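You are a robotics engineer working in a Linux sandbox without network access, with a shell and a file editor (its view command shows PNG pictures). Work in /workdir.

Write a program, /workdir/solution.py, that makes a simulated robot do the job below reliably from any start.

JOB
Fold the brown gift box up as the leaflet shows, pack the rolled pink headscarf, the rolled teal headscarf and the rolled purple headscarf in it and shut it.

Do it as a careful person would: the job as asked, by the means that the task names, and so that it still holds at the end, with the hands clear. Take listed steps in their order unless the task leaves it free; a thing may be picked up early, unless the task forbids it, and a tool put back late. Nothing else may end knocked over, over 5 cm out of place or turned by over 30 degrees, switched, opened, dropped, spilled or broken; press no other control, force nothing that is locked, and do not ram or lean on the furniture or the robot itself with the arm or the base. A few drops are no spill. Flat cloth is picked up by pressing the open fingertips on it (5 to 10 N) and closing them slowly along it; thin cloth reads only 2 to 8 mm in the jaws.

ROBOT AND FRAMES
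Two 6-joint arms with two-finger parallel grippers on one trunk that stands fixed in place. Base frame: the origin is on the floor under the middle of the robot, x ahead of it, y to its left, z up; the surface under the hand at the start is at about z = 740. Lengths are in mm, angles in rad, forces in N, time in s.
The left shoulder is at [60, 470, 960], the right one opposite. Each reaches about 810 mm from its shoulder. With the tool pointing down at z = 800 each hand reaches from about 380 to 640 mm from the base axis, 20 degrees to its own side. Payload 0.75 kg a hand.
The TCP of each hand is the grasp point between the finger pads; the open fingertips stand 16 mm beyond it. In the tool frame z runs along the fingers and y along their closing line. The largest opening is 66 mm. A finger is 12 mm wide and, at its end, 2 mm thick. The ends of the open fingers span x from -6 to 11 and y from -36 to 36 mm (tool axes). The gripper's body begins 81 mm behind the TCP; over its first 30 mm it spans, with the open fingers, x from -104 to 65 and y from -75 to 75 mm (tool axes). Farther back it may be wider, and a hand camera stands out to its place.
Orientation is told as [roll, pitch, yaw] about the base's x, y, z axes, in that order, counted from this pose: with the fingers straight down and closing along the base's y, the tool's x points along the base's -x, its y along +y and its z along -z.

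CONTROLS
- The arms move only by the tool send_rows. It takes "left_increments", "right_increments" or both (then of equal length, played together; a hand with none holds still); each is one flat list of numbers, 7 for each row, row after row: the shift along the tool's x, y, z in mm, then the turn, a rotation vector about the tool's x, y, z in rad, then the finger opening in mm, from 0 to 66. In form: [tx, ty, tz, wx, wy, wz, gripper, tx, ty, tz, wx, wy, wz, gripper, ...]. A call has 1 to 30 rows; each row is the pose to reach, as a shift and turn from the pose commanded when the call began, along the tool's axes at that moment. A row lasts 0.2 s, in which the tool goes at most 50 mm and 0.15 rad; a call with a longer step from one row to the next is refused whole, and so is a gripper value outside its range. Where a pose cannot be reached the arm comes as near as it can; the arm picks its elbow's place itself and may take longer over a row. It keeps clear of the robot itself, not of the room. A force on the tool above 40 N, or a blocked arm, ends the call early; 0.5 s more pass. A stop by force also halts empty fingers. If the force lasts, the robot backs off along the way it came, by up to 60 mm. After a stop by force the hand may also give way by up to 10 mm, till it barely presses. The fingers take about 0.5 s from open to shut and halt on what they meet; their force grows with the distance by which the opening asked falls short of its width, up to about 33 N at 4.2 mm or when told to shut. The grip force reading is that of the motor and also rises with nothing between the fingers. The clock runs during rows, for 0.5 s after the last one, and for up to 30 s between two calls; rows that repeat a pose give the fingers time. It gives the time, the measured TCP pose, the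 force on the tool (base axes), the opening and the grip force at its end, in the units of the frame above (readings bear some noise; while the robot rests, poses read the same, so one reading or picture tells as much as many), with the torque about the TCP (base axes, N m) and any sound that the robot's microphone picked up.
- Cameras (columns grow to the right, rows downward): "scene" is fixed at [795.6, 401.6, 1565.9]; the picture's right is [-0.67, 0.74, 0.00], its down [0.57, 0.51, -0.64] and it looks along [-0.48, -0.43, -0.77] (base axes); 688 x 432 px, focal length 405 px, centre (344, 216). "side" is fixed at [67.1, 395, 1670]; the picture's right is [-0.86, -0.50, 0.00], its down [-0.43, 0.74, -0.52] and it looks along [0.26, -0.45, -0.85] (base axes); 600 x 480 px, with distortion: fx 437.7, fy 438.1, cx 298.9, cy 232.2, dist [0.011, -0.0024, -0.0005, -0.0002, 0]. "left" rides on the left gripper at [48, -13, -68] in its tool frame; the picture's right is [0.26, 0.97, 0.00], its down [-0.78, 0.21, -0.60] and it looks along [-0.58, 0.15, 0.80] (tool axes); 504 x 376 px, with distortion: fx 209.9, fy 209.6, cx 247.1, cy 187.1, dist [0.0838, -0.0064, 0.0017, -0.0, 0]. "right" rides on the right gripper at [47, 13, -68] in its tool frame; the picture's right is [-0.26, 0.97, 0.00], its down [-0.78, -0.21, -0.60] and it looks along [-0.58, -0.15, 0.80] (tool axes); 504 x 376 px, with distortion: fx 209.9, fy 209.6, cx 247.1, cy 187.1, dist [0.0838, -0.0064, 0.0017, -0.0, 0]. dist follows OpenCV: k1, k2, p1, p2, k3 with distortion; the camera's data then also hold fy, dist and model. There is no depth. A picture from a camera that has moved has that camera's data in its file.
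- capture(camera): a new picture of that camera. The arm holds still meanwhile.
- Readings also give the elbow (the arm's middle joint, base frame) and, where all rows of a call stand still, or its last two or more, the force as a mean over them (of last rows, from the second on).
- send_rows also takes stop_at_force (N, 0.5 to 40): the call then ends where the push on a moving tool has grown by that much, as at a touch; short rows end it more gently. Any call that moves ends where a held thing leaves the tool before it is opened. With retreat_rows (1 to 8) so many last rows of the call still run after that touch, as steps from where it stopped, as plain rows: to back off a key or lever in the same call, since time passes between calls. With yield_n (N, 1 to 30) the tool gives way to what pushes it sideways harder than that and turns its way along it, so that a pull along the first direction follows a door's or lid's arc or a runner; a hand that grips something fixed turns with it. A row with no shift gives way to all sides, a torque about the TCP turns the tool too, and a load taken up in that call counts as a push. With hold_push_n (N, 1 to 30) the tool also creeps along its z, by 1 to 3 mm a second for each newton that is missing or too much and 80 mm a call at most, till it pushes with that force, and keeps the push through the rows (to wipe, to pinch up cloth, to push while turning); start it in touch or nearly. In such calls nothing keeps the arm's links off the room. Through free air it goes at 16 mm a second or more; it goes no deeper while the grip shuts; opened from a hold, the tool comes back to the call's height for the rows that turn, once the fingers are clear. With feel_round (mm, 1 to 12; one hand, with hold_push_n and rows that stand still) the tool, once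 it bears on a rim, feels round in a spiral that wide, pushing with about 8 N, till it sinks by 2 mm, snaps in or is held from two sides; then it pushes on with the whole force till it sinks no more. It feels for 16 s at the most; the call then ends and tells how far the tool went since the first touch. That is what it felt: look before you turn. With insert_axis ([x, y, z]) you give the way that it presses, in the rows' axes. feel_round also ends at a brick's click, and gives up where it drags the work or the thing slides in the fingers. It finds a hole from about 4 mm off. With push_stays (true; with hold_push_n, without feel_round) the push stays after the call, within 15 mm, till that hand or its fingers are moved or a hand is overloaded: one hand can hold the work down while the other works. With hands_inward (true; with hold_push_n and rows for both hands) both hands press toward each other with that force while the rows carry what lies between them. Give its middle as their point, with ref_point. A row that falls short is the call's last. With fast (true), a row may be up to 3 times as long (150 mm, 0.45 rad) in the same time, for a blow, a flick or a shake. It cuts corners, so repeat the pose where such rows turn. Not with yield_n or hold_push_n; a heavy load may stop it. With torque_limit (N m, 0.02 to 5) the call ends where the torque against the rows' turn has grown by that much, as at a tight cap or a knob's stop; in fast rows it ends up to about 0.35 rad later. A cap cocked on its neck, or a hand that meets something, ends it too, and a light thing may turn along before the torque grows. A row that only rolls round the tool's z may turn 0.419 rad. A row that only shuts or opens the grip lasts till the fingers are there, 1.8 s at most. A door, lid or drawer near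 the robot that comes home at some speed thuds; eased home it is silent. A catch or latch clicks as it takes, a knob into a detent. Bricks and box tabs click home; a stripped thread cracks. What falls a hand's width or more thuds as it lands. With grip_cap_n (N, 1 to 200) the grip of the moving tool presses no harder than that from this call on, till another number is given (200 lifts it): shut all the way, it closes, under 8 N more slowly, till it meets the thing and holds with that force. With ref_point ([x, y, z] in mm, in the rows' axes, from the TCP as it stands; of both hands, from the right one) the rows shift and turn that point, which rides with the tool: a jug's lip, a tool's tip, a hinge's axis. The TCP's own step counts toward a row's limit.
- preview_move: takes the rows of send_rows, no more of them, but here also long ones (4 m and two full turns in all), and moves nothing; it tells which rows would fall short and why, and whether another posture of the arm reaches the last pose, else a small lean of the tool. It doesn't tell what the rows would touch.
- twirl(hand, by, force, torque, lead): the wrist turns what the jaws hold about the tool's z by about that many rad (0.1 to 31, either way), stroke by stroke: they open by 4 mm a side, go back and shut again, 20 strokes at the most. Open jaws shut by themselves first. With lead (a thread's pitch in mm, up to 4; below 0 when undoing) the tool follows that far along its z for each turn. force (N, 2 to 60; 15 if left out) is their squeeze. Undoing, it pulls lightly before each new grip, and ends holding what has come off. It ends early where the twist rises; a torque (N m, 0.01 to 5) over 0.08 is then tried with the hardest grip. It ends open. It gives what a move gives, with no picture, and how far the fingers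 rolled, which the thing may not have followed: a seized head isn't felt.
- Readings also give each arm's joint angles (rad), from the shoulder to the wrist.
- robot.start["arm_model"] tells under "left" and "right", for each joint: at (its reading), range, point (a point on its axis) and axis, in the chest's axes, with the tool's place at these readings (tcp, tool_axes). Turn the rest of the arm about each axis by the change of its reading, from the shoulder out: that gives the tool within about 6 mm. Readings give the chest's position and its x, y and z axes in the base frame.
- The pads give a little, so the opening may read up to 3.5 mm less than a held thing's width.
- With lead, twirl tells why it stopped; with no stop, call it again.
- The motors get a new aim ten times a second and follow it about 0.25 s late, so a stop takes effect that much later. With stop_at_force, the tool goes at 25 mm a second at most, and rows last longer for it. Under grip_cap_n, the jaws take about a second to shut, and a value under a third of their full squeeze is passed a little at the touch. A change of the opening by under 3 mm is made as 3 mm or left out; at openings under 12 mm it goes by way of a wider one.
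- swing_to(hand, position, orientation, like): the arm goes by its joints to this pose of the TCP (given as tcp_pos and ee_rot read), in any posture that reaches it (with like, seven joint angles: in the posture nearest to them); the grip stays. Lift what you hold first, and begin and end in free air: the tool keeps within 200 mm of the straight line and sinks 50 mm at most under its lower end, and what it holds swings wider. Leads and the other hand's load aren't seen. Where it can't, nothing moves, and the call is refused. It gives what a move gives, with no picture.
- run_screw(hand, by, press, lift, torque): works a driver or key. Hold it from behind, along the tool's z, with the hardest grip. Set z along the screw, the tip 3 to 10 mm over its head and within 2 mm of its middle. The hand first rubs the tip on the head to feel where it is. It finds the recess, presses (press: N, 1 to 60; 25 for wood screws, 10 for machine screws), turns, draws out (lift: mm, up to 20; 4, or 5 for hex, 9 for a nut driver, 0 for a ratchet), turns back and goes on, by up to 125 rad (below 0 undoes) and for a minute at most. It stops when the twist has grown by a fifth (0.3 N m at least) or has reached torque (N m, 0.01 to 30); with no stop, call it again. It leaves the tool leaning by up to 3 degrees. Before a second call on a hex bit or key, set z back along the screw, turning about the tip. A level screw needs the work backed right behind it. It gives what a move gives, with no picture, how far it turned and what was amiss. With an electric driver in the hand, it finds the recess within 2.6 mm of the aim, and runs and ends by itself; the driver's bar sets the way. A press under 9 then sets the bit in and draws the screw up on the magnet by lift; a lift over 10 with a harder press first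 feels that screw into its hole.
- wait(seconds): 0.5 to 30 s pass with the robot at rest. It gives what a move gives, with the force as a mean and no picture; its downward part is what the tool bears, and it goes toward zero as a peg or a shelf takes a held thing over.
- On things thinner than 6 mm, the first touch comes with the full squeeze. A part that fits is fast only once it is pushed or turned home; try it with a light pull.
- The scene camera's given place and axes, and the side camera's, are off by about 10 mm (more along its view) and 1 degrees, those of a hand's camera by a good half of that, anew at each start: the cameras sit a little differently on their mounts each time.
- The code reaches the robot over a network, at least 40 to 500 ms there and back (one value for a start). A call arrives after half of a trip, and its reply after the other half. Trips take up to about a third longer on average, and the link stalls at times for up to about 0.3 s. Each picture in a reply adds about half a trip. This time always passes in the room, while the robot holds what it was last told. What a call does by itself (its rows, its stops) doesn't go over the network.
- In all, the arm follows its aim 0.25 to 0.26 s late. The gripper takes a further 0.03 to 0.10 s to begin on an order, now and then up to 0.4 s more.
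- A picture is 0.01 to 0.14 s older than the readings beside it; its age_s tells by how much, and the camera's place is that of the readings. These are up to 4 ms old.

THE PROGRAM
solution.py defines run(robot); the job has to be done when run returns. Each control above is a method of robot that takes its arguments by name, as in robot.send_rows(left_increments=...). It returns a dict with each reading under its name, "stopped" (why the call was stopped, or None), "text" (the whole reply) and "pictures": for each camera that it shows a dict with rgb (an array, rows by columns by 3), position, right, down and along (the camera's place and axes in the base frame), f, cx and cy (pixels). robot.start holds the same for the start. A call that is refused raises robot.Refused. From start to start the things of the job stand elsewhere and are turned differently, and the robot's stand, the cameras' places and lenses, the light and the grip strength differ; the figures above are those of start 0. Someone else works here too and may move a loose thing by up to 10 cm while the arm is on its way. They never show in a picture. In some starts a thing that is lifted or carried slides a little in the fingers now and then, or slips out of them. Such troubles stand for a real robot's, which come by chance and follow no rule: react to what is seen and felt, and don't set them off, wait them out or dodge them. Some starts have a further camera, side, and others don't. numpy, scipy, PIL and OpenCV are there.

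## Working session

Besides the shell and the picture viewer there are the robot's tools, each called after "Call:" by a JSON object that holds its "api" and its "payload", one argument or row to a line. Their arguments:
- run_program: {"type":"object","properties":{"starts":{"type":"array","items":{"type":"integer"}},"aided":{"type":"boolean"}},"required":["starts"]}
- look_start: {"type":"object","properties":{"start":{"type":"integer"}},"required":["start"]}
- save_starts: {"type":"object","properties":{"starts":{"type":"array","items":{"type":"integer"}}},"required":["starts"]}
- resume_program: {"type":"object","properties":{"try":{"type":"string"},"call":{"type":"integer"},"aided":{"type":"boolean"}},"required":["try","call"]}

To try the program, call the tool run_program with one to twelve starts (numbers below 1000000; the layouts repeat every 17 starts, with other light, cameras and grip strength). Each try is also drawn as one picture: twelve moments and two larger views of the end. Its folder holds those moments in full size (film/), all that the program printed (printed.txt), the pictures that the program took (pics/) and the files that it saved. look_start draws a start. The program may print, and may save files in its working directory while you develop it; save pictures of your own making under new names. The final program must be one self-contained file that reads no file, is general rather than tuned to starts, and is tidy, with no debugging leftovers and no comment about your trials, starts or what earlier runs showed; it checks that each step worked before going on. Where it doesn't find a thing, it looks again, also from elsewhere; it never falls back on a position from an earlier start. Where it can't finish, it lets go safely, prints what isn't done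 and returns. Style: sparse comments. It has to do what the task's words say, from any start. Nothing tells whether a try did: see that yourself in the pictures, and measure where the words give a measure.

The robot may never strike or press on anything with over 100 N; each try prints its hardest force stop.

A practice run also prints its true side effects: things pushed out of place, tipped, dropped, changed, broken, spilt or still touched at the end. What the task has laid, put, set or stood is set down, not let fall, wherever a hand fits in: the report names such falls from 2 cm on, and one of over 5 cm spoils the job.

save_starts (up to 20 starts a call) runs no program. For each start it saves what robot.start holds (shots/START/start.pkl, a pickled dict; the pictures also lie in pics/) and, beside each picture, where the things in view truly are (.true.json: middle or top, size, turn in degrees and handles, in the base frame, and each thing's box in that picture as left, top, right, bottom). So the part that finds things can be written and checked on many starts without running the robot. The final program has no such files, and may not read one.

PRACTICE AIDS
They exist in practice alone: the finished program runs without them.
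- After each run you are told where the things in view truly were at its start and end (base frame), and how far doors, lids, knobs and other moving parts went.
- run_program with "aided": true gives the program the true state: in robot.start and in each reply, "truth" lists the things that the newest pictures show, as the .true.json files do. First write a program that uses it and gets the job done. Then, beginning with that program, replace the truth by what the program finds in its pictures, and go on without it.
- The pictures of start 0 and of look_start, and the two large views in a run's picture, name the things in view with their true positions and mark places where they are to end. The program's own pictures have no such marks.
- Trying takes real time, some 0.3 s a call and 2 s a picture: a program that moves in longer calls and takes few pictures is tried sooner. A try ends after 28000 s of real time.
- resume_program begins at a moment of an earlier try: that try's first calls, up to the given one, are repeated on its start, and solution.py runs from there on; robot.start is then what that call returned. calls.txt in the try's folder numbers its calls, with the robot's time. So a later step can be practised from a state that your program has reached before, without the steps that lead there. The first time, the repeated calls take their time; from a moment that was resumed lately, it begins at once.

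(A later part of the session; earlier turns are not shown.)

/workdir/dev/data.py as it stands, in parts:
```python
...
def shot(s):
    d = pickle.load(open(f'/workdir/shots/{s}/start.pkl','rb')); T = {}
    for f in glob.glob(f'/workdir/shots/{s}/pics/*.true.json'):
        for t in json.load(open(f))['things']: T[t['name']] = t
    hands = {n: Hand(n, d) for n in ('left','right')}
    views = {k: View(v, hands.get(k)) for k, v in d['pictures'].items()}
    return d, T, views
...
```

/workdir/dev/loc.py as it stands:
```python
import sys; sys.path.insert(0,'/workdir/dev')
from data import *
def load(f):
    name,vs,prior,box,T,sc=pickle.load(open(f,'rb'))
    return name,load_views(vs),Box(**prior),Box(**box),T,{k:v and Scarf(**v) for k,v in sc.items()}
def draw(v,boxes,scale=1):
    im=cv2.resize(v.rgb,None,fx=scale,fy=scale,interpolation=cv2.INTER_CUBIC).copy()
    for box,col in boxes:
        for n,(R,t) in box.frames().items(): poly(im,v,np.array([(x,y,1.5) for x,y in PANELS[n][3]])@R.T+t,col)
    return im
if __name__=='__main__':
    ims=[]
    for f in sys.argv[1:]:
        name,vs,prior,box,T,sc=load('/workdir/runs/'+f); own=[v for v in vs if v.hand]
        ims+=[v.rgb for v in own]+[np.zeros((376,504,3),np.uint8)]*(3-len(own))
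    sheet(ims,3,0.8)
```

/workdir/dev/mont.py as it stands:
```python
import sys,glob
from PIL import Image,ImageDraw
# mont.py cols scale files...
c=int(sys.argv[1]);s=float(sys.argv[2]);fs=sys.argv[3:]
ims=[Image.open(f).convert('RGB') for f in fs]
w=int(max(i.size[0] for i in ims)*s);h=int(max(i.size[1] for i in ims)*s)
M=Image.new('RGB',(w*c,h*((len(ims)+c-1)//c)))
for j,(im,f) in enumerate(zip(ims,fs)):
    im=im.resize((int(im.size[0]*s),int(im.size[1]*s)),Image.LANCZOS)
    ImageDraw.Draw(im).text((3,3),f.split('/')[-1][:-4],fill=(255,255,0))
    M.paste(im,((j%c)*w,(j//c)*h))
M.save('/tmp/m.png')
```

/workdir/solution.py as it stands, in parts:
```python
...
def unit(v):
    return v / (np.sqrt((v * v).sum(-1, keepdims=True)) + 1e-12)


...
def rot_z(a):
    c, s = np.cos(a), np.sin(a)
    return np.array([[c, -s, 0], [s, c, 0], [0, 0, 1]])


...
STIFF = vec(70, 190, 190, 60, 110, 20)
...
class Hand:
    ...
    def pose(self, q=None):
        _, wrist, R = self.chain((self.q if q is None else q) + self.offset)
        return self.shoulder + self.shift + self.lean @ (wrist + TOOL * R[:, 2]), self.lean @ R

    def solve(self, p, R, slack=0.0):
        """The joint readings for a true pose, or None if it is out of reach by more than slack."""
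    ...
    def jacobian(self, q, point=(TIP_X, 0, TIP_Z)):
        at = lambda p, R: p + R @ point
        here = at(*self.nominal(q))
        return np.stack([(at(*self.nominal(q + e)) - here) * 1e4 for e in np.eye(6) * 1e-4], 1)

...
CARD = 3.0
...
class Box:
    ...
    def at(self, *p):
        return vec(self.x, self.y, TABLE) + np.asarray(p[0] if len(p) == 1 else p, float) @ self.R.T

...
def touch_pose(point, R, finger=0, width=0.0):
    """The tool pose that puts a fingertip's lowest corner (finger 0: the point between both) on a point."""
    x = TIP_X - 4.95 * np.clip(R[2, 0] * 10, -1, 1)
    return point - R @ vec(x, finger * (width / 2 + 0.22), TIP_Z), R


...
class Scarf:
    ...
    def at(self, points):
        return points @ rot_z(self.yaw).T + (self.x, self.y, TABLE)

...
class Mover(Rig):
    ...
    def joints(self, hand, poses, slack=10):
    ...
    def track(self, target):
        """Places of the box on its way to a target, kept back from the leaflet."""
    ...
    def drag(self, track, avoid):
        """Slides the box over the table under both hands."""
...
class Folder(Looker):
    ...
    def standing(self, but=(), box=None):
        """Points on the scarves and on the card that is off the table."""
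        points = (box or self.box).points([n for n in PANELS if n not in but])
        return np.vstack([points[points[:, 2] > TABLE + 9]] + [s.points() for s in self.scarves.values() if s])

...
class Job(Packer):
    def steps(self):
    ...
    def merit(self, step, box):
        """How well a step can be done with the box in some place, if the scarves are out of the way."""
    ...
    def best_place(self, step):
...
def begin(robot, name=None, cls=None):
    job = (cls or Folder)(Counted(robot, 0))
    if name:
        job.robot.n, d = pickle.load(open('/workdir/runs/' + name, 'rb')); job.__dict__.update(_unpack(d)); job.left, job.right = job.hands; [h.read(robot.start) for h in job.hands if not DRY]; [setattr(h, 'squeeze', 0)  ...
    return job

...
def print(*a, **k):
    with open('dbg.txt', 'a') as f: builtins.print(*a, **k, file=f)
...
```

```bash
cd /workdir; cat dev/dbg.py dev/exp.py dev/rep.py dev/con.py; ls runs/054_start2 | head -30
```

```text
import pickle
np.set_printoptions(precision=1, suppress=True, linewidth=170)
NAMES = {'left side': 'side-', 'right side': 'side+', 'left front ear': 'front ear-', 'right front ear': 'front ear+', 'left back ear': 'back ear-',
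         'right back ear': 'back ear+', 'front wall': 'front', 'wall top': 'top', 'inner wall': 'inner', 'back wall': 'back', 'lid': 'lid', 'lid flap': 'flap',
         'left lid wing': 'wing-', 'right lid wing': 'wing+', '': 'base'}
def true_things(r):
    return {NAMES.get(t['name'].replace('brown gift box', '').strip(), t['name']): t for t in r.get('truth', [])}
def truth(rig, cams=('scene',), tag='', only=None):
    T = {}
    for c in cams:
        T |= true_things(rig.robot.capture(camera=c))
    b = T.get('base', {})
    print('  T', tag, b.get('centre'), b.get('yaw'), b.get('tilt'), {k: t['now'] for k, t in T.items() if abs(t.get('now', 0)) > .4 and (not only or k in only)})
    return T
def _trouble(self, reply):
    print('  TROUBLE', self.robot.n, [l[:150] for l in reply['text'].split('\n') if not l.startswith(('left_', 'right_', 'time', 'chest', 'truth')) and 'joints allow' not in l])
Rig.trouble = _trouble
def jmove(rig, h, q, g=None, **kw):
    n = int(np.ceil(max(abs(q - h.goal).max() / .1, 2)))
    return rig.play({h: [(h.goal + (q - h.goal) * (k + 1) / n, h.grip if g is None else g) for k in range(n)]}, **kw)
def lpath(h, p, R, g=None, v=30):
    p0, R0 = h.pose(h.goal); r = turn_of(R0.T @ R)
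    n = int(np.ceil(max(np.linalg.norm(p - p0) / v, np.linalg.norm(r) / (v / 300), 1)))
    P = [(h.solve(p0 + (p - p0) * (k + 1) / n, R0 @ turn(r * (k + 1) / n)), h.grip if g is None else g) for k in range(n)]
    assert all(q is not None for q, _ in P), 'unreachable'
    return P
def truth_box(job, T):
    ang = job.box.angles | getattr(job, 'true', {}) | {k: t['now'] for k, t in T.items() if 'now' in t}
    def err(x):
        b = Box(*x, ang); e = []
        if 'base' in T: e += [b.x - T['base']['centre'][0], b.y - T['base']['centre'][1], np.degrees(b.yaw) - T['base']['yaw']]
        for k in T:
            if k in ('side+', 'side-', 'front', 'back'): e += list(b.at(*PANELS[k][1], 0)[:2] - T[k]['pivot'][:2])
        return e + [(x[0] - job.box.x) * 1e-3, (x[1] - job.box.y) * 1e-3, x[2] - job.box.yaw]
    return Box(*(least_squares(err, [job.box.x, job.box.y, job.box.yaw]).x + job.gauge), ang)
def dev_located(job, name, views, got, share):
    n = job.robot.n; prior = job.box; s = ''
    if job.T:
        box = truth_box(job, job.T); job.true = box.angles
        s = f' err {vec(got.x - box.x, got.y - box.y, 57.3 * (got.yaw - box.yaw))} ' + str({k: (round(got.angles[k]), round(a)) for k, a in box.angles.items() if abs(a - got.angles[k]) > 5} or '')
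        job.__dict__.setdefault('last', {}).update(box.angles)
    else: box = got
    pickle.dump((name, dump_views(views), vars(prior), vars(box), job.T, {k: s and vars(s) for k, s in job.scarves.items()}), open(f'loc{n:04}.pkl', 'wb'))
    off = {k: round(a) for k, a in got.angles.items() if abs(a - job.seen.get(k, 0)) > 4 or k == name != 'base' or name == 'lid' and k in ('back', 'flap')}
    print(f' L{n} {name} {len(views)}v {share:.2f}', vec(got.x - prior.x, got.y - prior.y, 57.3 * (got.yaw - prior.yaw)), off, s)
def dev_confirmed(job, view, box, gain):
    if gain > .02: print(f'  confirm {job.robot.n} {gain:.2f}', vec(box.x - job.box.x, box.y - job.box.y, 57.3 * (box.yaw - job.box.yaw)))
    pickle.dump((dump_views([view]), vars(job.box)), open(f'con{job.robot.n:04}.pkl', 'wb'))
_box_views = Looker.box_views
def _fresh_views(job, name): job.T = {}; return _box_views(job, name)
Looker.box_views, Looker.located, Looker.confirmed = _fresh_views, dev_located, dev_confirmed
_picture = Looker.picture
def _truth_picture(job, camera):
    hand = camera if isinstance(camera, Hand) else None
    name = hand.name if hand else camera
    r = job.robot.capture(camera=name); job.__dict__.setdefault('T', {}).update(true_things(r))
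    return View(r["pictures"][name], hand, job.greys.get(name))
Looker.picture = _truth_picture
def _debug(job, tag, hand=None, crease=None, cams=None):
    s = tag
    if hand:
        p, R = hand.pose()
        if crease:
            tips = [touch_pose(p * 0, R, f, hand.width)[0] for f in (1, -1)]
            s += ' tips ' + str(np.array(sorted([((p - t - crease.middle) @ crease.out, (p - t)[2] - TABLE) for t in tips])).ravel())
        s += f' w{hand.width:.1f}/{hand.grip:.0f} g{hand.squeeze:.0f} F{hand.force}'
        o = job.other(hand)
        if o.holding is not None: s += f' d{o.drift()[:2]} H{o.force}'
    T = {}
    for c in cams or ((hand.name,) if hand else ('scene',)): T |= true_things(job.robot.capture(camera=c))
    b = T.get('base', {}); last = job.__dict__.setdefault('last', {})
    now = {k: t['now'] for k, t in T.items() if 'now' in t and abs(t['now'] - last.get(k, 0)) > .9}; last.update(now)
    print(f'  {job.robot.n}', s, b.get('centre', [''])[:2], b.get('yaw'), b.get('tilt') or '', now)
Mover.debug = _debug
_rate = Mover.rate


class Counted:
    def __init__(s, robot, n): s.__dict__.update(r=robot, n=n, start=robot.start, Refused=robot.Refused)
    def __getattr__(s, name):
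        def call(**k): s.n += 1; return getattr(s.r, name)(**k)
        return call
def _pack(o):
    if isinstance(o, dict): return {k: _pack(v) for k, v in o.items()}
    if isinstance(o, (list, tuple)): return type(o)(_pack(v) for v in o)
    if type(o).__name__ in globals() and hasattr(o, '__dict__'): return {'__class__': type(o).__name__, 'd': _pack(o.__dict__)}
    return o
def _unpack(o):
    if isinstance(o, dict) and '__class__' in o:
        x = object.__new__(globals()[o['__class__']]); x.__dict__.update(_unpack(o['d'])); return x
    if isinstance(o, dict): return {k: _unpack(v) for k, v in o.items()}
    if isinstance(o, (list, tuple)): return type(o)(_unpack(v) for v in o)
    return o
def mark(job, name):
    job.robot.wait(seconds=.5)
    d = {k: v for k, v in job.__dict__.items() if k not in ('robot', 'left', 'right', 'views', 'T')}
    if not DRY: pickle.dump((job.robot.n, _pack(d)), open(name + '.pkl', 'wb'))
    print('MARK', name, job.robot.n)
DRY = False
def begin(robot, name=None, cls=None):
    job = (cls or Folder)(Counted(robot, 0))
    if name:
        job.robot.n, d = pickle.load(open('/workdir/runs/' + name, 'rb')); job.__dict__.update(_unpack(d)); job.left, job.right = job.hands; [h.read(robot.start) for h in job.hands if not DRY]; [setattr(h, 'squeeze', 0) for h in job.hands]
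    return job

_note = Rig.note
def _lognote(self, reply):
    _note(self, reply)
    if not DRY:
        with open('log.txt', 'a') as f:
            f.write(f"{getattr(self.robot, 'n', 0)} t{reply['time']:.0f} " + ' | '.join(f"{h.name[0]} tip{h.tip()} m{self.miss(h):.1f} o{np.linalg.norm(h.nominal(h.aimed)[0] - h.nominal(h.q)[0]):.0f} F{h.force} w{h.width:.1f} g{h.squeeze:.0f} q5={h.q[4]:.2f}" for h in self.hands) + f" {reply['stopped'] or ''}\n")
    return reply
Rig.note = _lognote

def dump_views(views): return [dict(rgb=v.rgb, focal=v.focal, centre=v.centre, dist=v.dist, p=v.p, R=v.R, grey=v.grey, hand=v.hand and v.hand.name, q=getattr(v, 'q', None), width=getattr(v, 'width', None)) for v in views]
def dev_survey(job):
    job.insist('survey', job.survey); T = true_things(job.robot.start); b = T['base']
    job.gauge = vec(job.box.x - b['centre'][0], job.box.y - b['centre'][1], job.box.yaw - rad(b['yaw']))
    o = f'gauge {job.gauge * (1, 1, 57.3)}'
    for n, c in job.scarves.items():
        t = T.get(f'rolled {n} headscarf')
        o += f' {n[:2]} ' + (str(np.r_[c.middle[:2] - job.gauge[:2] - t['centre'][:2], wrap(np.degrees(c.yaw) - t['yaw'], 180)]) if c and t else str(c))
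    l = job.leaflet
    print(o, l and f'leaf {l.foot[:2]} {np.degrees(np.arctan2(l.R[1, 0], l.R[0, 0])):.0f}')
    pickle.dump((dump_views(job.views), T, vars(job.box)), open('survey.pkl', 'wb'))
RESUME, STOP = None, 99
import builtins
def print(*a, **k):
    with open('dbg.txt', 'a') as f: builtins.print(*a, **k, file=f)
def run(robot):
    job = begin(robot, RESUME, Job)
    if not RESUME: dev_survey(job); job.next = 0; mark(job, 's0')
    for i, step in enumerate(job.steps()):
        if job.next <= i < STOP:
            try: job.work(step)
            except Failed as e: print('GIVE UP', step.title, e); builtins.print('GIVE UP', step.title, e); return
            job.next = i + 1; mark(job, f's{i + 1}')
    job.park(*job.hands)
import sys,re,glob
# compact report: rep.py RUNGLOB
for d in sorted(glob.glob(f'/workdir/runs/{sys.argv[1]}')):
    print('==',d.split('/')[-1]); line=''
    for l in open(d+'/dbg.txt'):
        l=l.rstrip()
        m=re.match(r' L(\d+) (.+?) (\d)v ([\d.]+) \[(.*?)\] (\{.*?\}) *(?:err \[(.*?)\] *(.*))?',l)
        if m:
            n,name,_,sh,mv,ang,err,bad=m.groups(); mv=[float(x) for x in mv.split()]; err=[float(x) for x in (err or '0').split()]
            a=eval(ang); s=f' {n}:'+(name if name in('base','peek') else '')+','.join(f'{k.replace("front ear","fe").replace("back ear","be")}{v}' if k[-1] not in '+-' else f'{k.replace("front ear","fe").replace("back ear","be")}={v}' for k,v in a.items() if name=='peek' and k in ('back','lid','flap') or k==name or name=='lid' and k=='back')
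            if max(abs(mv[0]),abs(mv[1]),2*abs(mv[2]))>6: s+=f'(mv {mv[0]:.0f},{mv[1]:.0f},{mv[2]:.0f})'
            if float(sh)<.55: s+=f'(sh {sh})'
            if max(map(abs,err))>3: s+=f'(ERR {err})'
            if bad: s+=bad.replace("'",'').replace(' ','')
            line+=s
        elif l.startswith('MARK'): line+=' |'+l.split()[1]
        elif l.startswith('  TROUBLE'):
            if 'left the tool' in l: line+=' ~'+l.split()[1]
            else: line+='\n  '+re.sub(r"'stops so far: \d+', |; the commanded.*",'',l)[2:150]+'\n'
        elif l.startswith('  confirm'): line+=' '+l.strip()
        elif re.match(r'  \d+ (jam|dragged)',l): line+=' '+('jam' if 'jam' in l else '>')
        elif not l.startswith('  '): line+='\n  '+l[:140]+'\n'
    print(re.sub(r'\n+','\n',line).strip())
from loc import *
G=[];H=[]; r=np.random.default_rng(0)
for f in sorted(f for a in sys.argv[1:] for f in glob.glob(f'/workdir/runs/{a}/con*.pkl')):
    vs,b=pickle.load(open(f,'rb')); v=load_views(vs)[0]; b=Box(**b); s=Sight(v)
    gain=lambda b:(s.score(find_place([s],b,32))-s.score(b))/np.abs(s.votes).sum()
    G.append(gain(b)); 
    if G[-1]>.02: print(f[-24:],round(G[-1],3))
    H.append([gain(Box(b.x+d*np.cos(a),b.y+d*np.sin(a),b.yaw,b.angles)) for d in (15,30,60) for a in r.uniform(0,7,2)])
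np.set_printoptions(precision=3); print(np.sort(G)[::-4]); print(np.percentile(np.array(H).reshape(-1,3,2).transpose(1,0,2).reshape(3,-1),[5,20,50],axis=1))
calls.txt
con0073.pkl
con0127.pkl
con0167.pkl
con0217.pkl
con0258.pkl
con0293.pkl
con0300.pkl
con0327.pkl
con0333.pkl
con0359.pkl
con0366.pkl
con0392.pkl
con0398.pkl
con0424.pkl
con0431.pkl
con0457.pkl
con0463.pkl
con0489.pkl
con0494.pkl
dbg.txt
film
film.png
loc0091.pkl
loc0123.pkl
loc0163.pkl
loc0183.pkl
loc0213.pkl
loc0254.pkl
loc0289.pkl
```

```bash
cd /workdir; python3 dev/rep.py '054_start2' | head -90
```

```text
== 054_start2
gauge [-1.4 -1.3  0.3] pi [-1.9  0.8  0. ] te [-1.3  0.1  2.3] pu [-0.1  0.6  0.9] leaf [712.9   4. ] 18
 |s0 91:side+=14 123:side+=76 163:side+=79 |s1 183:side-=18 213:side-=80 |s2 254:fe+=82(mv -9,0,-0) |s3 289:be+=80(mv -8,-2,-1) |s4
  TROUBLE 305 ['stops so far: 1, the hardest at 40 N', 'stopped in row 5 (left hand): the force on the tool passed its limit at 40 N (the readings are
  folding in the near front ear: stopped in row 5 (left hand): the force on the tool passed its limit at 40 N (the readings are from after the
 324:fe-=-16
  TROUBLE 338 ['stops so far: 2, the hardest at 43 N', 'stopped in row 5 (left hand): the force on the tool passed its limit at 43 N (the readings are
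  folding in the near front ear: stopped in row 5 (left hand): the force on the tool passed its limit at 43 N (the readings are from after the
 356:fe-=-16
  TROUBLE 371 ['stops so far: 3, the hardest at 43 N', 'stopped in row 5 (left hand): the force on the tool passed its limit at 43 N (the readings are
  folding in the near front ear: stopped in row 5 (left hand): the force on the tool passed its limit at 43 N (the readings are from after the
 389:fe-=-16
  TROUBLE 403 ['stops so far: 4, the hardest at 43 N', 'stopped in row 4 (left hand): the force on the tool passed its limit at 43 N (the readings are
  folding in the near front ear: stopped in row 4 (left hand): the force on the tool passed its limit at 43 N (the readings are from after the
 421:fe-=-16
  TROUBLE 436 ['stops so far: 5, the hardest at 43 N', 'stopped in row 5 (left hand): the force on the tool passed its limit at 41 N (the readings are
  folding in the near front ear: stopped in row 5 (left hand): the force on the tool passed its limit at 41 N (the readings are from after the
 454:fe-=-16
  TROUBLE 468 ['stops so far: 6, the hardest at 44 N', 'stopped in row 5 (left hand): the force on the tool passed its limit at 44 N (the readings are
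  folding in the near front ear: stopped in row 5 (left hand): the force on the tool passed its limit at 44 N (the readings are from after the
 486:fe-=-16
  TROUBLE 498 ['stops so far: 7, the hardest at 44 N', 'stopped in row 5 (left hand): the force on the tool passed its limit at 42 N (the readings are
  folding in the near front ear: stopped in row 5 (left hand): the force on the tool passed its limit at 42 N (the readings are from after the
 516:fe-=-16
  GIVE UP folding in the near front ear folding in the near front ear failed
```

```bash
cd /workdir; sed -n '/MARK s4/,+10p' runs/054_start2/dbg.txt | cut -c1-260; awk '$1>=290 && $1<=309' runs/054_start2/log.txt | cut -c1-220; ls runs/054_start2/pics | sed -n 50,75p | tr '\n' ' '
```

```text
MARK s4 290
  TROUBLE 305 ['stops so far: 1, the hardest at 40 N', 'stopped in row 5 (left hand): the force on the tool passed its limit at 40 N (the readings are from after the stop); the commanded pose is now the mea']
folding in the near front ear: stopped in row 5 (left hand): the force on the tool passed its limit at 40 N (the readings are from after the stop); the commanded pose is now the measured one
 L324 front ear- 3v 0.69 [ 4.2  1.6 -0.6] {'front ear-': -16}  err [-0.8  1.1 -0.2] 
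  TROUBLE 338 ['stops so far: 2, the hardest at 43 N', 'stopped in row 5 (left hand): the force on the tool passed its limit at 43 N (the readings are from after the stop); the commanded pose is now the mea']
folding in the near front ear: stopped in row 5 (left hand): the force on the tool passed its limit at 43 N (the readings are from after the stop); the commanded pose is now the measured one
 L356 front ear- 3v 0.69 [ 2.9  0.8 -0.4] {'front ear-': -16}  err [-0.1  1.1 -0.4] 
  TROUBLE 371 ['stops so far: 3, the hardest at 43 N', 'stopped in row 5 (left hand): the force on the tool passed its limit at 43 N (the readings are from after the stop); the commanded pose is now the mea']
folding in the near front ear: stopped in row 5 (left hand): the force on the tool passed its limit at 43 N (the readings are from after the stop); the commanded pose is now the measured one
 L389 front ear- 3v 0.69 [ 1.   0.2 -0.2] {'front ear-': -16}  err [-0.5  1.1 -0.2] 
  TROUBLE 403 ['stops so far: 4, the hardest at 43 N', 'stopped in row 4 (left hand): the force on the tool passed its limit at 43 N (the readings are from after the stop); the commanded pose is now the mea']
291 t553 l tip[297.2  41.4 915.9] m1.2 o6 F[ 0.6 -1.6 -0.2] w66.1 g0 q5=1.17 | r tip[ 399.5 -175.5  768.4] m336.4 o3 F[-1.3 -1.1  1.1] w35.7 g0 q5=0.77 
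292 t554 l tip[297.2  41.4 915.9] m1.2 o6 F[ 1.1 -1.7 -0.2] w66.1 g0 q5=1.17 | r tip[ 399.4 -178.2  768.3] m2.6 o3 F[-2.7 -1.5  0.6] w35.7 g0 q5=0.79 
294 t555 l tip[298.1  41.8 916.9] m1.9 o5 F[ 1.3 -2.3  0.3] w66.1 g0 q5=1.17 | r tip[ 403.  -177.2  747.9] m21.0 o4 F[-1.  -1.1  1.7] w35.7 g0 q5=0.73 
295 t556 l tip[298.1  41.8 916.9] m1.9 o5 F[ 0.9 -2.4 -1.1] w66.1 g0 q5=1.17 | r tip[ 401.9 -176.6  744.9] m0.5 o25 F[-1.6 -1.8 19.7] w35.7 g0 q5=0.72 
296 t557 l tip[298.1  41.8 916.9] m1.9 o5 F[ 0.3 -1.9 -0.2] w66.1 g0 q5=1.17 | r tip[ 402.  -177.   744.8] m0.7 o18 F[ 1.1  2.5 11.2] w35.7 g0 q5=0.72 
297 t558 l tip[298.1  41.8 916.9] m1.9 o5 F[ 1.2 -1.4 -0.2] w66.1 g0 q5=1.17 | r tip[ 401.4 -177.1  744.4] m0.6 o20 F[ 3.1 -0.1 14.4] w35.7 g0 q5=0.72 
298 t563 l tip[290.5 219.3 771.6] m254.9 o4 F[ 1.  -1.9 -2. ] w36.0 g0 q5=0.47 | r tip[ 401.8 -177.2  744.5] m0.7 o20 F[ 2.   1.1 13.7] w35.7 g0 q5=0.72 
299 t564 l tip[289.2 221.6 769.1] m1.0 o8 F[-0.1  0.3  0.3] w36.0 g0 q5=0.47 | r tip[ 401.7 -176.9  744.5] m0.4 o20 F[ 2.8  0.7 13.8] w35.7 g0 q5=0.72 
301 t565 l tip[289.1 220.4 745.7] m23.1 o9 F[1.3 0.  1.3] w36.0 g0 q5=0.39 | r tip[ 401.7 -176.9  744.5] m0.4 o20 F[ 3.2  1.4 13. ] w35.7 g0 q5=0.72 
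302 t566 l tip[287.8 222.1 742.9] m2.1 o19 F[ 1.5 -2.6 12.2] w36.0 g0 q5=0.40 | r tip[ 401.7 -176.9  744.5] m0.4 o20 F[ 3.1  1.5 12.7] w35.7 g0 q5=0.72 
303 t567 l tip[287.6 222.3 742.9] m2.2 o8 F[0.8 0.9 9.5] w36.0 g0 q5=0.40 | r tip[ 401.  -177.5  744. ] m1.1 o20 F[ 3.5  0.8 12.3] w35.7 g0 q5=0.72 
304 t568 l tip[287.9 222.3 742.9] m2.1 o13 F[-0.1 -1.  11.4] w36.0 g0 q5=0.40 | r tip[ 401.4 -177.2  744.1] m0.9 o20 F[ 2.7  1.8 11.7] w35.7 g0 q5=0.72 
305 t570 l tip[295.6 224.3 743.5] m8.1 o47 F[ 2.6 -0.3  3.2] w35.0 g0 q5=0.45 | r tip[ 403.6 -176.7  744.9] m2.4 o18 F[ 1.5 -0.2  4.3] w35.7 g0 q5=0.72 stopped in row 5 (left hand): the force on the tool passed its limit
306 t571 l tip[296.9 223.6 743.6] m1.5 o1 F[ 0.6 -0.3  5.6] w32.2 g0 q5=0.44 | r tip[ 402.9 -177.2  744.4] m2.0 o17 F[1.  0.9 2.6] w35.7 g0 q5=0.72 
307 t572 l tip[296.9 223.6 743.6] m1.5 o1 F[ 1.1 -0.4  7.4] w32.2 g0 q5=0.44 | r tip[ 402.9 -177.2  744.4] m0.0 o0 F[0.7 0.7 5.1] w35.7 g0 q5=0.72 
308 t572 l tip[296.2 224.2 743.3] m1.0 o1 F[0.  1.  6.6] w32.5 g0 q5=0.44 | r tip[ 402.9 -177.2  744.4] m0.0 o0 F[ 0.9 -0.3  8.2] w35.7 g0 q5=0.72 
309 t573 l tip[296.9 223.6 743.6] m0.0 o0 F[-0.4  0.9  7.2] w32.2 g0 q5=0.44 | r tip[ 402.9 -177.2  744.4] m0.0 o0 F[0.  0.3 8.9] w35.7 g0 q5=0.72 
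084_side.png 089_right.json 089_right.png 093_right.json 093_right.png 103_left.json 103_left.png 108_left.json 108_left.png 111_left.json 111_left.png 128_left.json 128_left.png 139_left.json 139_left.png 144_right.json 144_right.png 149_left.json 149_left.png 154_right.json 154_right.png 158_right.json 158_right.png 174_left.json 174_left.png 183_left.json 
```

```bash
cd /workdir; cat dev/dry.py; cat dev/loc.py; cat dev/sub.py; cat dev/pic.py
```

```text
import sys; sys.path.insert(0,'/workdir/dev')
from data import *
import solution as S, multiprocessing as mp, traceback, io, contextlib
LEAF={0:(646,44,-12),1:(647,-26,-15),2:(707,15,18),3:(743,-24,-2),4:(680,14,13),5:(672,120,13),6:(553,94,4),7:(635,90,-19),8:(636,-150,-15),9:(500,-25,5),10:(590,218,-5),11:(535,60,11),12:(496,-16,-3),13:(629,-53,4),14:(536,-121,18),15:(670,-73,-3),16:(681,-60,-9)}
class Fake:
    class Refused(Exception): pass
    def __init__(s,d): s.start=d; s.r=dict(d,stopped=None,text='',truth=[]); s.n=0
    def __getattr__(s,n):
        def f(**k): s.n+=1; return s.r
        return f
def note(self,reply):
    for h in self.hands: h.q=h.aimed+h.sag-BAND*h.way-h.load; h.width=max(h.grip,40*h.laden); h.force=np.zeros(3)
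    return reply
Rig.note=note; Mover.press=lambda s,h,f: f; Mover.debug=lambda *a,**k: None; Rig.realign=lambda s: None
Hand.drift=lambda s: np.zeros(3)
of=Mover.follow
def follow(s,*a,**k):
    try: of(s,*a,**k)
    except Failed: print('[UNREACH',[f.name+str(f.lineno) for f in traceback.extract_stack()[-4:-1]],']',end=' '); raise
Mover.follow=follow
Looker.picture=lambda s,c: s
def locate(s,name):
    n=len(s.box_views(name))
    if s.box.angles['back']==50: s.box=s.box.copy(**s.seen)
    if n<2: print(f'[{name}: {n} views]',end=' ')
Looker.locate=locate; Looker.peek=lambda s,*n: None; Looker.confirm=lambda s,h: None; _lock=Folder.lock; Folder.lock=lambda s,*a: (_lock(s,*a),setattr(s,"locked",True))
def one(k):
    d,T,_=shot(k); job=Job(Fake(d)); b=T['brown gift box']; job.box=Box(*b['centre'][:2],rad(b['yaw'])); l=LEAF[k%17]; job.leaflet=Leaflet(l[0],l[1],rad(l[2]))
    job.scarves={n:Scarf(*T[f'rolled {n} headscarf']['centre'][:2],rad(T[f'rolled {n} headscarf']['yaw'])) for n in HUES}
    job.table=(PLAN[...,0]>job.things()[:-1,0].min()-20)&(abs(PLAN[...,1])<600)
    S.find_scarf=lambda v,n: job.scarves[n] and Scarf(**vars(job.scarves[n]))
    out=io.StringIO(); t=time.time()
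    od,oc=job.drag,job.carry
    job.drag=lambda tr,av:(print(f'>{tr[-1].x:.0f},{tr[-1].y:.0f},{tr[-1].yaw*57.3:.0f}',end=' '),od(tr,av))
    def carry(n,tg):
        s,a,b=job.plan_carry(n,tg); print(f'{n[:2]}{a.hand.name[0].upper()}{a.how[:2]}{s:.0f}@{b.how.x:.0f},{b.how.y:.0f}'.replace(' ',''),end=' '); oc(n,tg)
    job.carry=carry
    with contextlib.redirect_stdout(out):
        try:
            job.park(*job.hands)
            for st in job.steps():
                if st.plan:
                    a=st.act; st.act=lambda a=a,st=st:(print(f'{st.plan()[0]:.0f}',end=' '),a())
                job.work(st)
        except Exception as e: print('FAIL',st.title,e, '' if isinstance(e,Failed) else traceback.format_exc()[-700:])
    return f'{k:2}: {out.getvalue()} {job.robot.n}c {time.time()-t:.0f}s'
if __name__=='__main__':
    with mp.Pool() as P:
        for o in P.imap(one,[int(a) for a in sys.argv[1:]] or range(17)): print(o,flush=True)
import sys; sys.path.insert(0,'/workdir/dev')
from data import *
def load(f):
    name,vs,prior,box,T,sc=pickle.load(open(f,'rb'))
    return name,load_views(vs),Box(**prior),Box(**box),T,{k:v and Scarf(**v) for k,v in sc.items()}
def draw(v,boxes,scale=1):
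    im=cv2.resize(v.rgb,None,fx=scale,fy=scale,interpolation=cv2.INTER_CUBIC).copy()
    for box,col in boxes:
        for n,(R,t) in box.frames().items(): poly(im,v,np.array([(x,y,1.5) for x,y in PANELS[n][3]])@R.T+t,col)
    return im
if __name__=='__main__':
    ims=[]
    for f in sys.argv[1:]:
        name,vs,prior,box,T,sc=load('/workdir/runs/'+f); own=[v for v in vs if v.hand]
        ims+=[v.rgb for v in own]+[np.zeros((376,504,3),np.uint8)]*(3-len(own))
    sheet(ims,3,0.8)
def sub(f,a,b,n=1):
    f='/workdir/'+f; s=open(f).read(); assert s.count(a)>=1,(f,a); open(f,'w').write(s.replace(a,b) if n==0 else s.replace(a,b,n))
def cut(f,a,b,new):
    f='/workdir/'+f; s=open(f).read(); i=s.index(a); j=s.index(b,i) if b else len(s); open(f,'w').write(s[:i]+new+s[j:])
import sys,glob,os,subprocess
# pic.py run cols scale call...
r=sys.argv[1]; calls=[int(l.split()[0]) for l in open(f'runs/{r}/calls.txt') if 'capture' in l]
pics=[p for p in sorted(glob.glob(f'runs/{r}/pics/*.png'),key=lambda p:int(os.path.basename(p).split('_')[0])) if not os.path.basename(p).startswith('000')]
m=dict(zip(calls[::-1],pics[::-1]))
subprocess.run(['python3','dev/mont.py',sys.argv[2],sys.argv[3]]+[m[int(c)] for c in sys.argv[4:]])
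```

```bash
cd /workdir; cat dev/data.py | head -30; cat > /tmp/t1.py <<'E'
import sys; sys.path.insert(0,'/workdir/dev')
from data import *
import solution as S
S.DRY=True
d,T,_=shot(2)
class F:
    start=d; Refused=Exception
job=begin(F(),'054_start2/s4.pkl',Job)
st=job.steps()[4]
print(vars(job.box)); print(job.merit(st,job.box))
b,t=job.best_place(st); print(b,t.x,t.y,t.yaw*57.3)
tr=job.track(t)
class Stop(Exception): pass
op=job.pair
def pair(a,b):
    r=op(a,b)
    for m in r[1:]:
        spot,R=m.how; h=m.hand
        path=job.joints(h,[touch_pose(b.at(*spot,CARD),rot_z(b.yaw-job.box.yaw)@R) for b in tr])
        print(h.name,spot,R[:,2])
        for q,q2 in list(zip(path,path[1:]))[::4]:
            J=h.jacobian(q); C=J@np.diag(1/STIFF)@J.T/1000; dd=unit(h.pose(q2)[0]-h.pose(q)[0]); f=np.linalg.solve(C,dd)
            print(q,dd,'F per 10mm',10*f,'ratio',f[2]/np.hypot(*f[:2]))
    raise Stop
job.pair=pair
try: job.drag(tr,job.standing())
except Stop: pass
E
python3 /tmp/t1.py
```

```text
import os; os.environ['OMP_NUM_THREADS']='1'; os.environ['OPENBLAS_NUM_THREADS']='1'
import sys, pickle, json, glob, time, numpy as np
sys.path.insert(0,'/workdir'); from solution import *
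np.set_printoptions(precision=1, suppress=True, linewidth=170)
def shot(s):
    d = pickle.load(open(f'/workdir/shots/{s}/start.pkl','rb')); T = {}
    for f in glob.glob(f'/workdir/shots/{s}/pics/*.true.json'):
        for t in json.load(open(f))['things']: T[t['name']] = t
    hands = {n: Hand(n, d) for n in ('left','right')}
    views = {k: View(v, hands.get(k)) for k, v in d['pictures'].items()}
    return d, T, views
def starts(): return sorted(int(s) for s in os.listdir('/workdir/shots'))
def load_views(ds):
    out=[]
    for d in ds:
        v=View(dict(rgb=d['rgb'],f=d['focal'][0],fy=d['focal'][1],cx=d['centre'][0],cy=d['centre'][1],dist=d['dist'],position=d['p'],right=d['R'][:,0],down=d['R'][:,1],along=d['R'][:,2]),None,d['grey'])
        v.hand=d['hand']; v.q=d['q']; v.width=d['width']; out.append(v)
    return out
def poly(im,v,P,col=(255,0,0),closed=True):
    P=np.array(P,float); Q=np.vstack([np.linspace(a,b,12) for a,b in zip(P,np.roll(P,-1,0) if closed else P[1:])])
    ok=(Q-v.p)@v.R[:,2]>20; uv=v.project(Q)*im.shape[1]/v.rgb.shape[1]+(im.shape[1]/v.rgb.shape[1]-1)/2
    for a,b,o in zip(uv,uv[1:],ok[1:]&ok[:-1]):
        if o and abs(a).max()<3000 and abs(b).max()<3000: cv2.line(im,tuple((a*16).astype(int)),tuple((b*16).astype(int)),col,1,cv2.LINE_AA,4)
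def draw_leaf(im,v,l,col=(255,0,0)):
    up=vec(np.sin(l.LEAN),0,np.cos(l.LEAN)); poly(im,v,np.array([(0,-210,0),(0,210,0),up*323+(0,210,0),up*323+(0,-210,0)])@l.R.T+l.foot,col)
def sheet(ims,cols,scale=1.,name='/tmp/m.png'):
    h=int(376*scale); w=int(504*scale); M=np.zeros((h*((len(ims)+cols-1)//cols),w*cols,3),np.uint8)
    for i,im in enumerate(ims): M[i//cols*h:i//cols*h+h,i%cols*w:i%cols*w+w]=cv2.resize(im,(w,h),interpolation=cv2.INTER_AREA)
    cv2.imwrite(name,M[...,::-1])
```

```bash
cd /workdir; python3 /tmp/t1.py 2>&1 | tail -30; head -c 300 /tmp/t1.py; tail -5 solution.py
```

```text
import sys; sys.path.insert(0,'/workdir/dev')
from data import *
import solution as S
S.DRY=True
d,T,_=shot(2)
class F:
    start=d; Refused=Exception
job=begin(F(),'054_start2/s4.pkl',Job)
st=job.steps()[4]
print(vars(job.box)); print(job.merit(st,job.box))
b,t=job.best_place(st); print(b,t.x,t.y,t        if job.next <= i < STOP:
            try: job.work(step)
            except Failed as e: print('GIVE UP', step.title, e); builtins.print('GIVE UP', step.title, e); return
            job.next = i + 1; mark(job, f's{i + 1}')
    job.park(*job.hands)
```

```bash
cd /workdir; cat dbg.txt; rm dbg.txt; sed -i 's/^np.set_printoptions(precision=1, suppress=True, linewidth=170)$/&\nfrom builtins import print/' dev/data.py; grep -n builtins dev/data.py
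```

```text
{'x': np.float64(349.60258169019284), 'y': np.float64(-40.82569082049875), 'yaw': np.float64(0.3527972440102015), 'angles': {'base': 0.0, 'front': np.float64(0.14229057711083873), 'top': np.float64(0.06499420904196838), 'inner': np.float64(0.05881051699929942), 'back': np.float64(0.018013060652266464), 'lid': np.float64(0.00036204362504134446), 'flap': np.float64(0.053944944737173456), 'side+': np.float64(79.90108889508451), 'front ear+': np.float64(80.9808088124207), 'back ear+': np.float64(79.62785086793282), 'wing+': np.float64(-0.054284201840050235), 'side-': np.float64(80.90209562099724), 'front ear-': np.float64(-16.19841518083316), 'back ear-': np.float64(-16.540470640813545), 'wing-': np.float64(0.03329306132214613)}}
-20
4.473389660676339 398 -25 4.000294645571003
right (0, -150) [-0.   0.1 -1. ]
[ 0.6  0.6  1.7  0.3  0.7 -1. ] [ 1.   0.2 -0. ] F per 10mm [ 9.   5.9 -8.3] ratio -0.7704231471509391
[ 0.6  0.6  1.7  0.2  0.7 -0.9] [ 0.9  0.5 -0. ] F per 10mm [ 9.8  7.8 -9.7] ratio -0.7718995749484248
[ 0.6  0.6  1.7  0.2  0.7 -0.9] [ 0.7  0.7 -0. ] F per 10mm [ 9.6  8.7 -9.9] ratio -0.7672817543269932
[ 0.6  0.6  1.7  0.2  0.7 -0.8] [ 0.6  0.8 -0. ] F per 10mm [ 9.   9.  -9.7] ratio -0.7604110824644608
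left (35, 272) [-0.  -0.1 -1. ]
[-0.8  0.4  2.3 -0.3  0.4  1. ] [1.  0.3 0. ] F per 10mm [ 6.7 -0.5 -5.7] ratio -0.8566528144836661
[-0.7  0.4  2.2 -0.3  0.5  1.2] [1.  0.2 0. ] F per 10mm [ 7.1 -1.6 -6.8] ratio -0.9305213806454101
[-0.6  0.5  2.1 -0.3  0.5  1.3] [1.  0.2 0. ] F per 10mm [ 7.8 -2.5 -7.5] ratio -0.916371831019909
[-0.5  0.5  1.9 -0.3  0.6  1.5] [1.  0.1 0. ] F per 10mm [ 8.5 -3.2 -7.8] ratio -0.8635900715218049
{'x': np.float64(349.60258169019284), 'y': np.float64(-40.82569082049875), 'yaw': np.float64(0.3527972440102015), 'angles': {'base': 0.0, 'front': np.float64(0.14229057711083873), 'top': np.float64(0.06499420904196838), 'inner': np.float64(0.05881051699929942), 'back': np.float64(0.018013060652266464), 'lid': np.float64(0.00036204362504134446), 'flap': np.float64(0.053944944737173456), 'side+': np.float64(79.90108889508451), 'front ear+': np.float64(80.9808088124207), 'back ear+': np.float64(79.62785086793282), 'wing+': np.float64(-0.054284201840050235), 'side-': np.float64(80.90209562099724), 'front ear-': np.float64(-16.19841518083316), 'back ear-': np.float64(-16.540470640813545), 'wing-': np.float64(0.03329306132214613)}}
-20
4.473389660676339 398 -25 4.000294645571003
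right (0, -150) [-0.   0.1 -1. ]
[ 0.6  0.6  1.7  0.3  0.7 -1. ] [ 1.   0.2 -0. ] F per 10mm [ 9.   5.9 -8.3] ratio -0.7704231471509391
[ 0.6  0.6  1.7  0.2  0.7 -0.9] [ 0.9  0.5 -0. ] F per 10mm [ 9.8  7.8 -9.7] ratio -0.7718995749484248
[ 0.6  0.6  1.7  0.2  0.7 -0.9] [ 0.7  0.7 -0. ] F per 10mm [ 9.6  8.7 -9.9] ratio -0.7672817543269932
[ 0.6  0.6  1.7  0.2  0.7 -0.8] [ 0.6  0.8 -0. ] F per 10mm [ 9.   9.  -9.7] ratio -0.7604110824644608
left (35, 272) [-0.  -0.1 -1. ]
[-0.8  0.4  2.3 -0.3  0.4  1. ] [1.  0.3 0. ] F per 10mm [ 6.7 -0.5 -5.7] ratio -0.8566528144836661
[-0.7  0.4  2.2 -0.3  0.5  1.2] [1.  0.2 0. ] F per 10mm [ 7.1 -1.6 -6.8] ratio -0.9305213806454101
[-0.6  0.5  2.1 -0.3  0.5  1.3] [1.  0.2 0. ] F per 10mm [ 7.8 -2.5 -7.5] ratio -0.916371831019909
[-0.5  0.5  1.9 -0.3  0.6  1.5] [1.  0.1 0. ] F per 10mm [ 8.5 -3.2 -7.8] ratio -0.8635900715218049
5:from builtins import print
```

```bash
cd /workdir; python3 dev/pic.py 054_start2 2 1 293 300 322 323 2>&1 | tail -2; grep -n "capture" runs/054_start2/calls.txt | awk '{print $1}' | tr '\n' ' ' | cut -c1-600; awk '$1>=334 && $1<=339' runs/054_start2/log.txt | cut -c1-200;  awk '$1>=355 && $1<=361' runs/054_start6/log.txt | cut -c1-200
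```

```text
                                                                      ~^^^^^^^^
KeyError: 322
3:3 4:4 7:7 10:10 13:13 16:16 19:19 22:22 27:27 31:31 35:35 39:39 43:43 49:49 53:53 57:57 61:61 65:65 67:67 68:68 69:69 73:73 76:76 84:84 88:88 91:91 106:106 115:115 119:119 123:123 127:127 131:131 146:146 154:154 159:159 163:163 167:167 170:170 175:175 180:180 183:183 195:195 204:204 209:209 213:213 217:217 223:223 237:237 246:246 250:250 254:254 258:258 263:263 272:272 280:280 285:285 289:289 293:293 300:300 316:316 320:320 324:324 327:327 333:333 349:349 353:353 356:356 359:359 366:366 382:382 386:386 389:389 392:392 398:398 414:414 418:418 421:421 424:424 431:431 447:447 451:451 454:454 45
334 t628 l tip[262.6 214.2 743.1] m25.7 o3 F[-0.1 -1.1  2.8] w36.0 g0 q5=0.36 | r tip[ 402.5 -176.6  743.8] m2.1 o11 F[ 1.   0.6 15.3] w35.3 g0 q5=0.73 
335 t629 l tip[261.7 214.5 743.2] m3.0 o5 F[ 1.4 -0.6  1.2] w36.0 g0 q5=0.37 | r tip[ 402.7 -176.4  743.8] m1.9 o11 F[ 1.3 -0.3 15.9] w35.3 g0 q5=0.73 
336 t630 l tip[261.2 214.2 743.2] m3.0 o5 F[ 1.3 -0.5 10.5] w36.0 g0 q5=0.37 | r tip[ 402.6 -176.3  743.8] m1.9 o11 F[ 2.1  0.1 14.3] w35.3 g0 q5=0.73 
337 t631 l tip[261.  214.8 742.6] m3.7 o7 F[-0.6  2.3 20.7] w36.0 g0 q5=0.37 | r tip[ 402.7 -176.4  743.8] m1.9 o11 F[ 2.6  0.6 13.3] w35.3 g0 q5=0.73 
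338 t633 l tip[266.8 216.  743.8] m6.6 o48 F[0.9 3.4 7.2] w35.7 g0 q5=0.41 | r tip[ 404.8 -175.3  744.4] m1.4 o9 F[-0.7 -0.8  3.2] w35.3 g0 q5=0.73 stopped in row 5 (left hand): the force on the tool 
339 t634 l tip[267.2 215.6 743.5] m0.7 o1 F[ 0.8 -0.7  4. ] w32.5 g0 q5=0.40 | r tip[ 404.8 -175.3  744.4] m1.4 o9 F[ 1.4 -0.6  2. ] w35.3 g0 q5=0.73 
356 t674 l tip[336.2 257.8 744.1] m24.7 o2 F[0.  0.8 3.9] w35.9 g1 q5=0.45 | r tip[ 380.2 -154.   744.8] m1.1 o8 F[ 0.2  1.7 10.2] w35.9 g0 q5=0.71 
357 t676 l tip[335.2 257.5 743.9] m1.5 o6 F[4.6 1.1 6.5] w35.6 g0 q5=0.45 | r tip[ 380.5 -153.8  744.8] m0.7 o8 F[ 0.8  1.8 13. ] w35.9 g0 q5=0.71 
358 t677 l tip[335.4 257.9 743.8] m1.9 o2 F[-0.6 -1.4  7.5] w35.9 g1 q5=0.45 | r tip[ 380.4 -153.7  744.8] m0.7 o8 F[-0.6  1.2 11.3] w35.9 g0 q5=0.71 
359 t678 l tip[335.1 257.6 743.8] m1.6 o9 F[ 1.7 -1.1 15.2] w35.9 g0 q5=0.45 | r tip[ 380.4 -153.7  744.8] m0.7 o8 F[ 0.1  1.6 10.7] w36.1 g0 q5=0.71 
360 t679 l tip[340.2 256.3 744.3] m5.3 o27 F[-0.7 -1.2  5.1] w35.4 g0 q5=0.48 | r tip[ 384.1 -154.3  745. ] m3.4 o36 F[-0.1 -2.2  5.1] w35.6 g0 q5=0.72 stopped in row 4 (left hand): the force on the t
361 t680 l tip[340.6 256.4 744.4] m0.5 o0 F[-0.5 -0.6  5.7] w32.3 g0 q5=0.47 | r tip[ 384.4 -154.1  745.1] m3.7 o36 F[ 2.1 -0.6  1.2] w35.9 g0 q5=0.72 
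```

```bash
cd /workdir; sed -i 's/int(l.split()\[0\])/int(l.split()[0].split(":")[0])/' dev/pic.py; python3 dev/pic.py 054_start2 2 1 293 300 320 324; sed -n 303,306p runs/054_start2/calls.txt | cut -c1-400
```

```text
303 567.3 s send_rows
304 568.3 s send_rows
305 569.9 s send_rows
306 570.7 s swing_to
```

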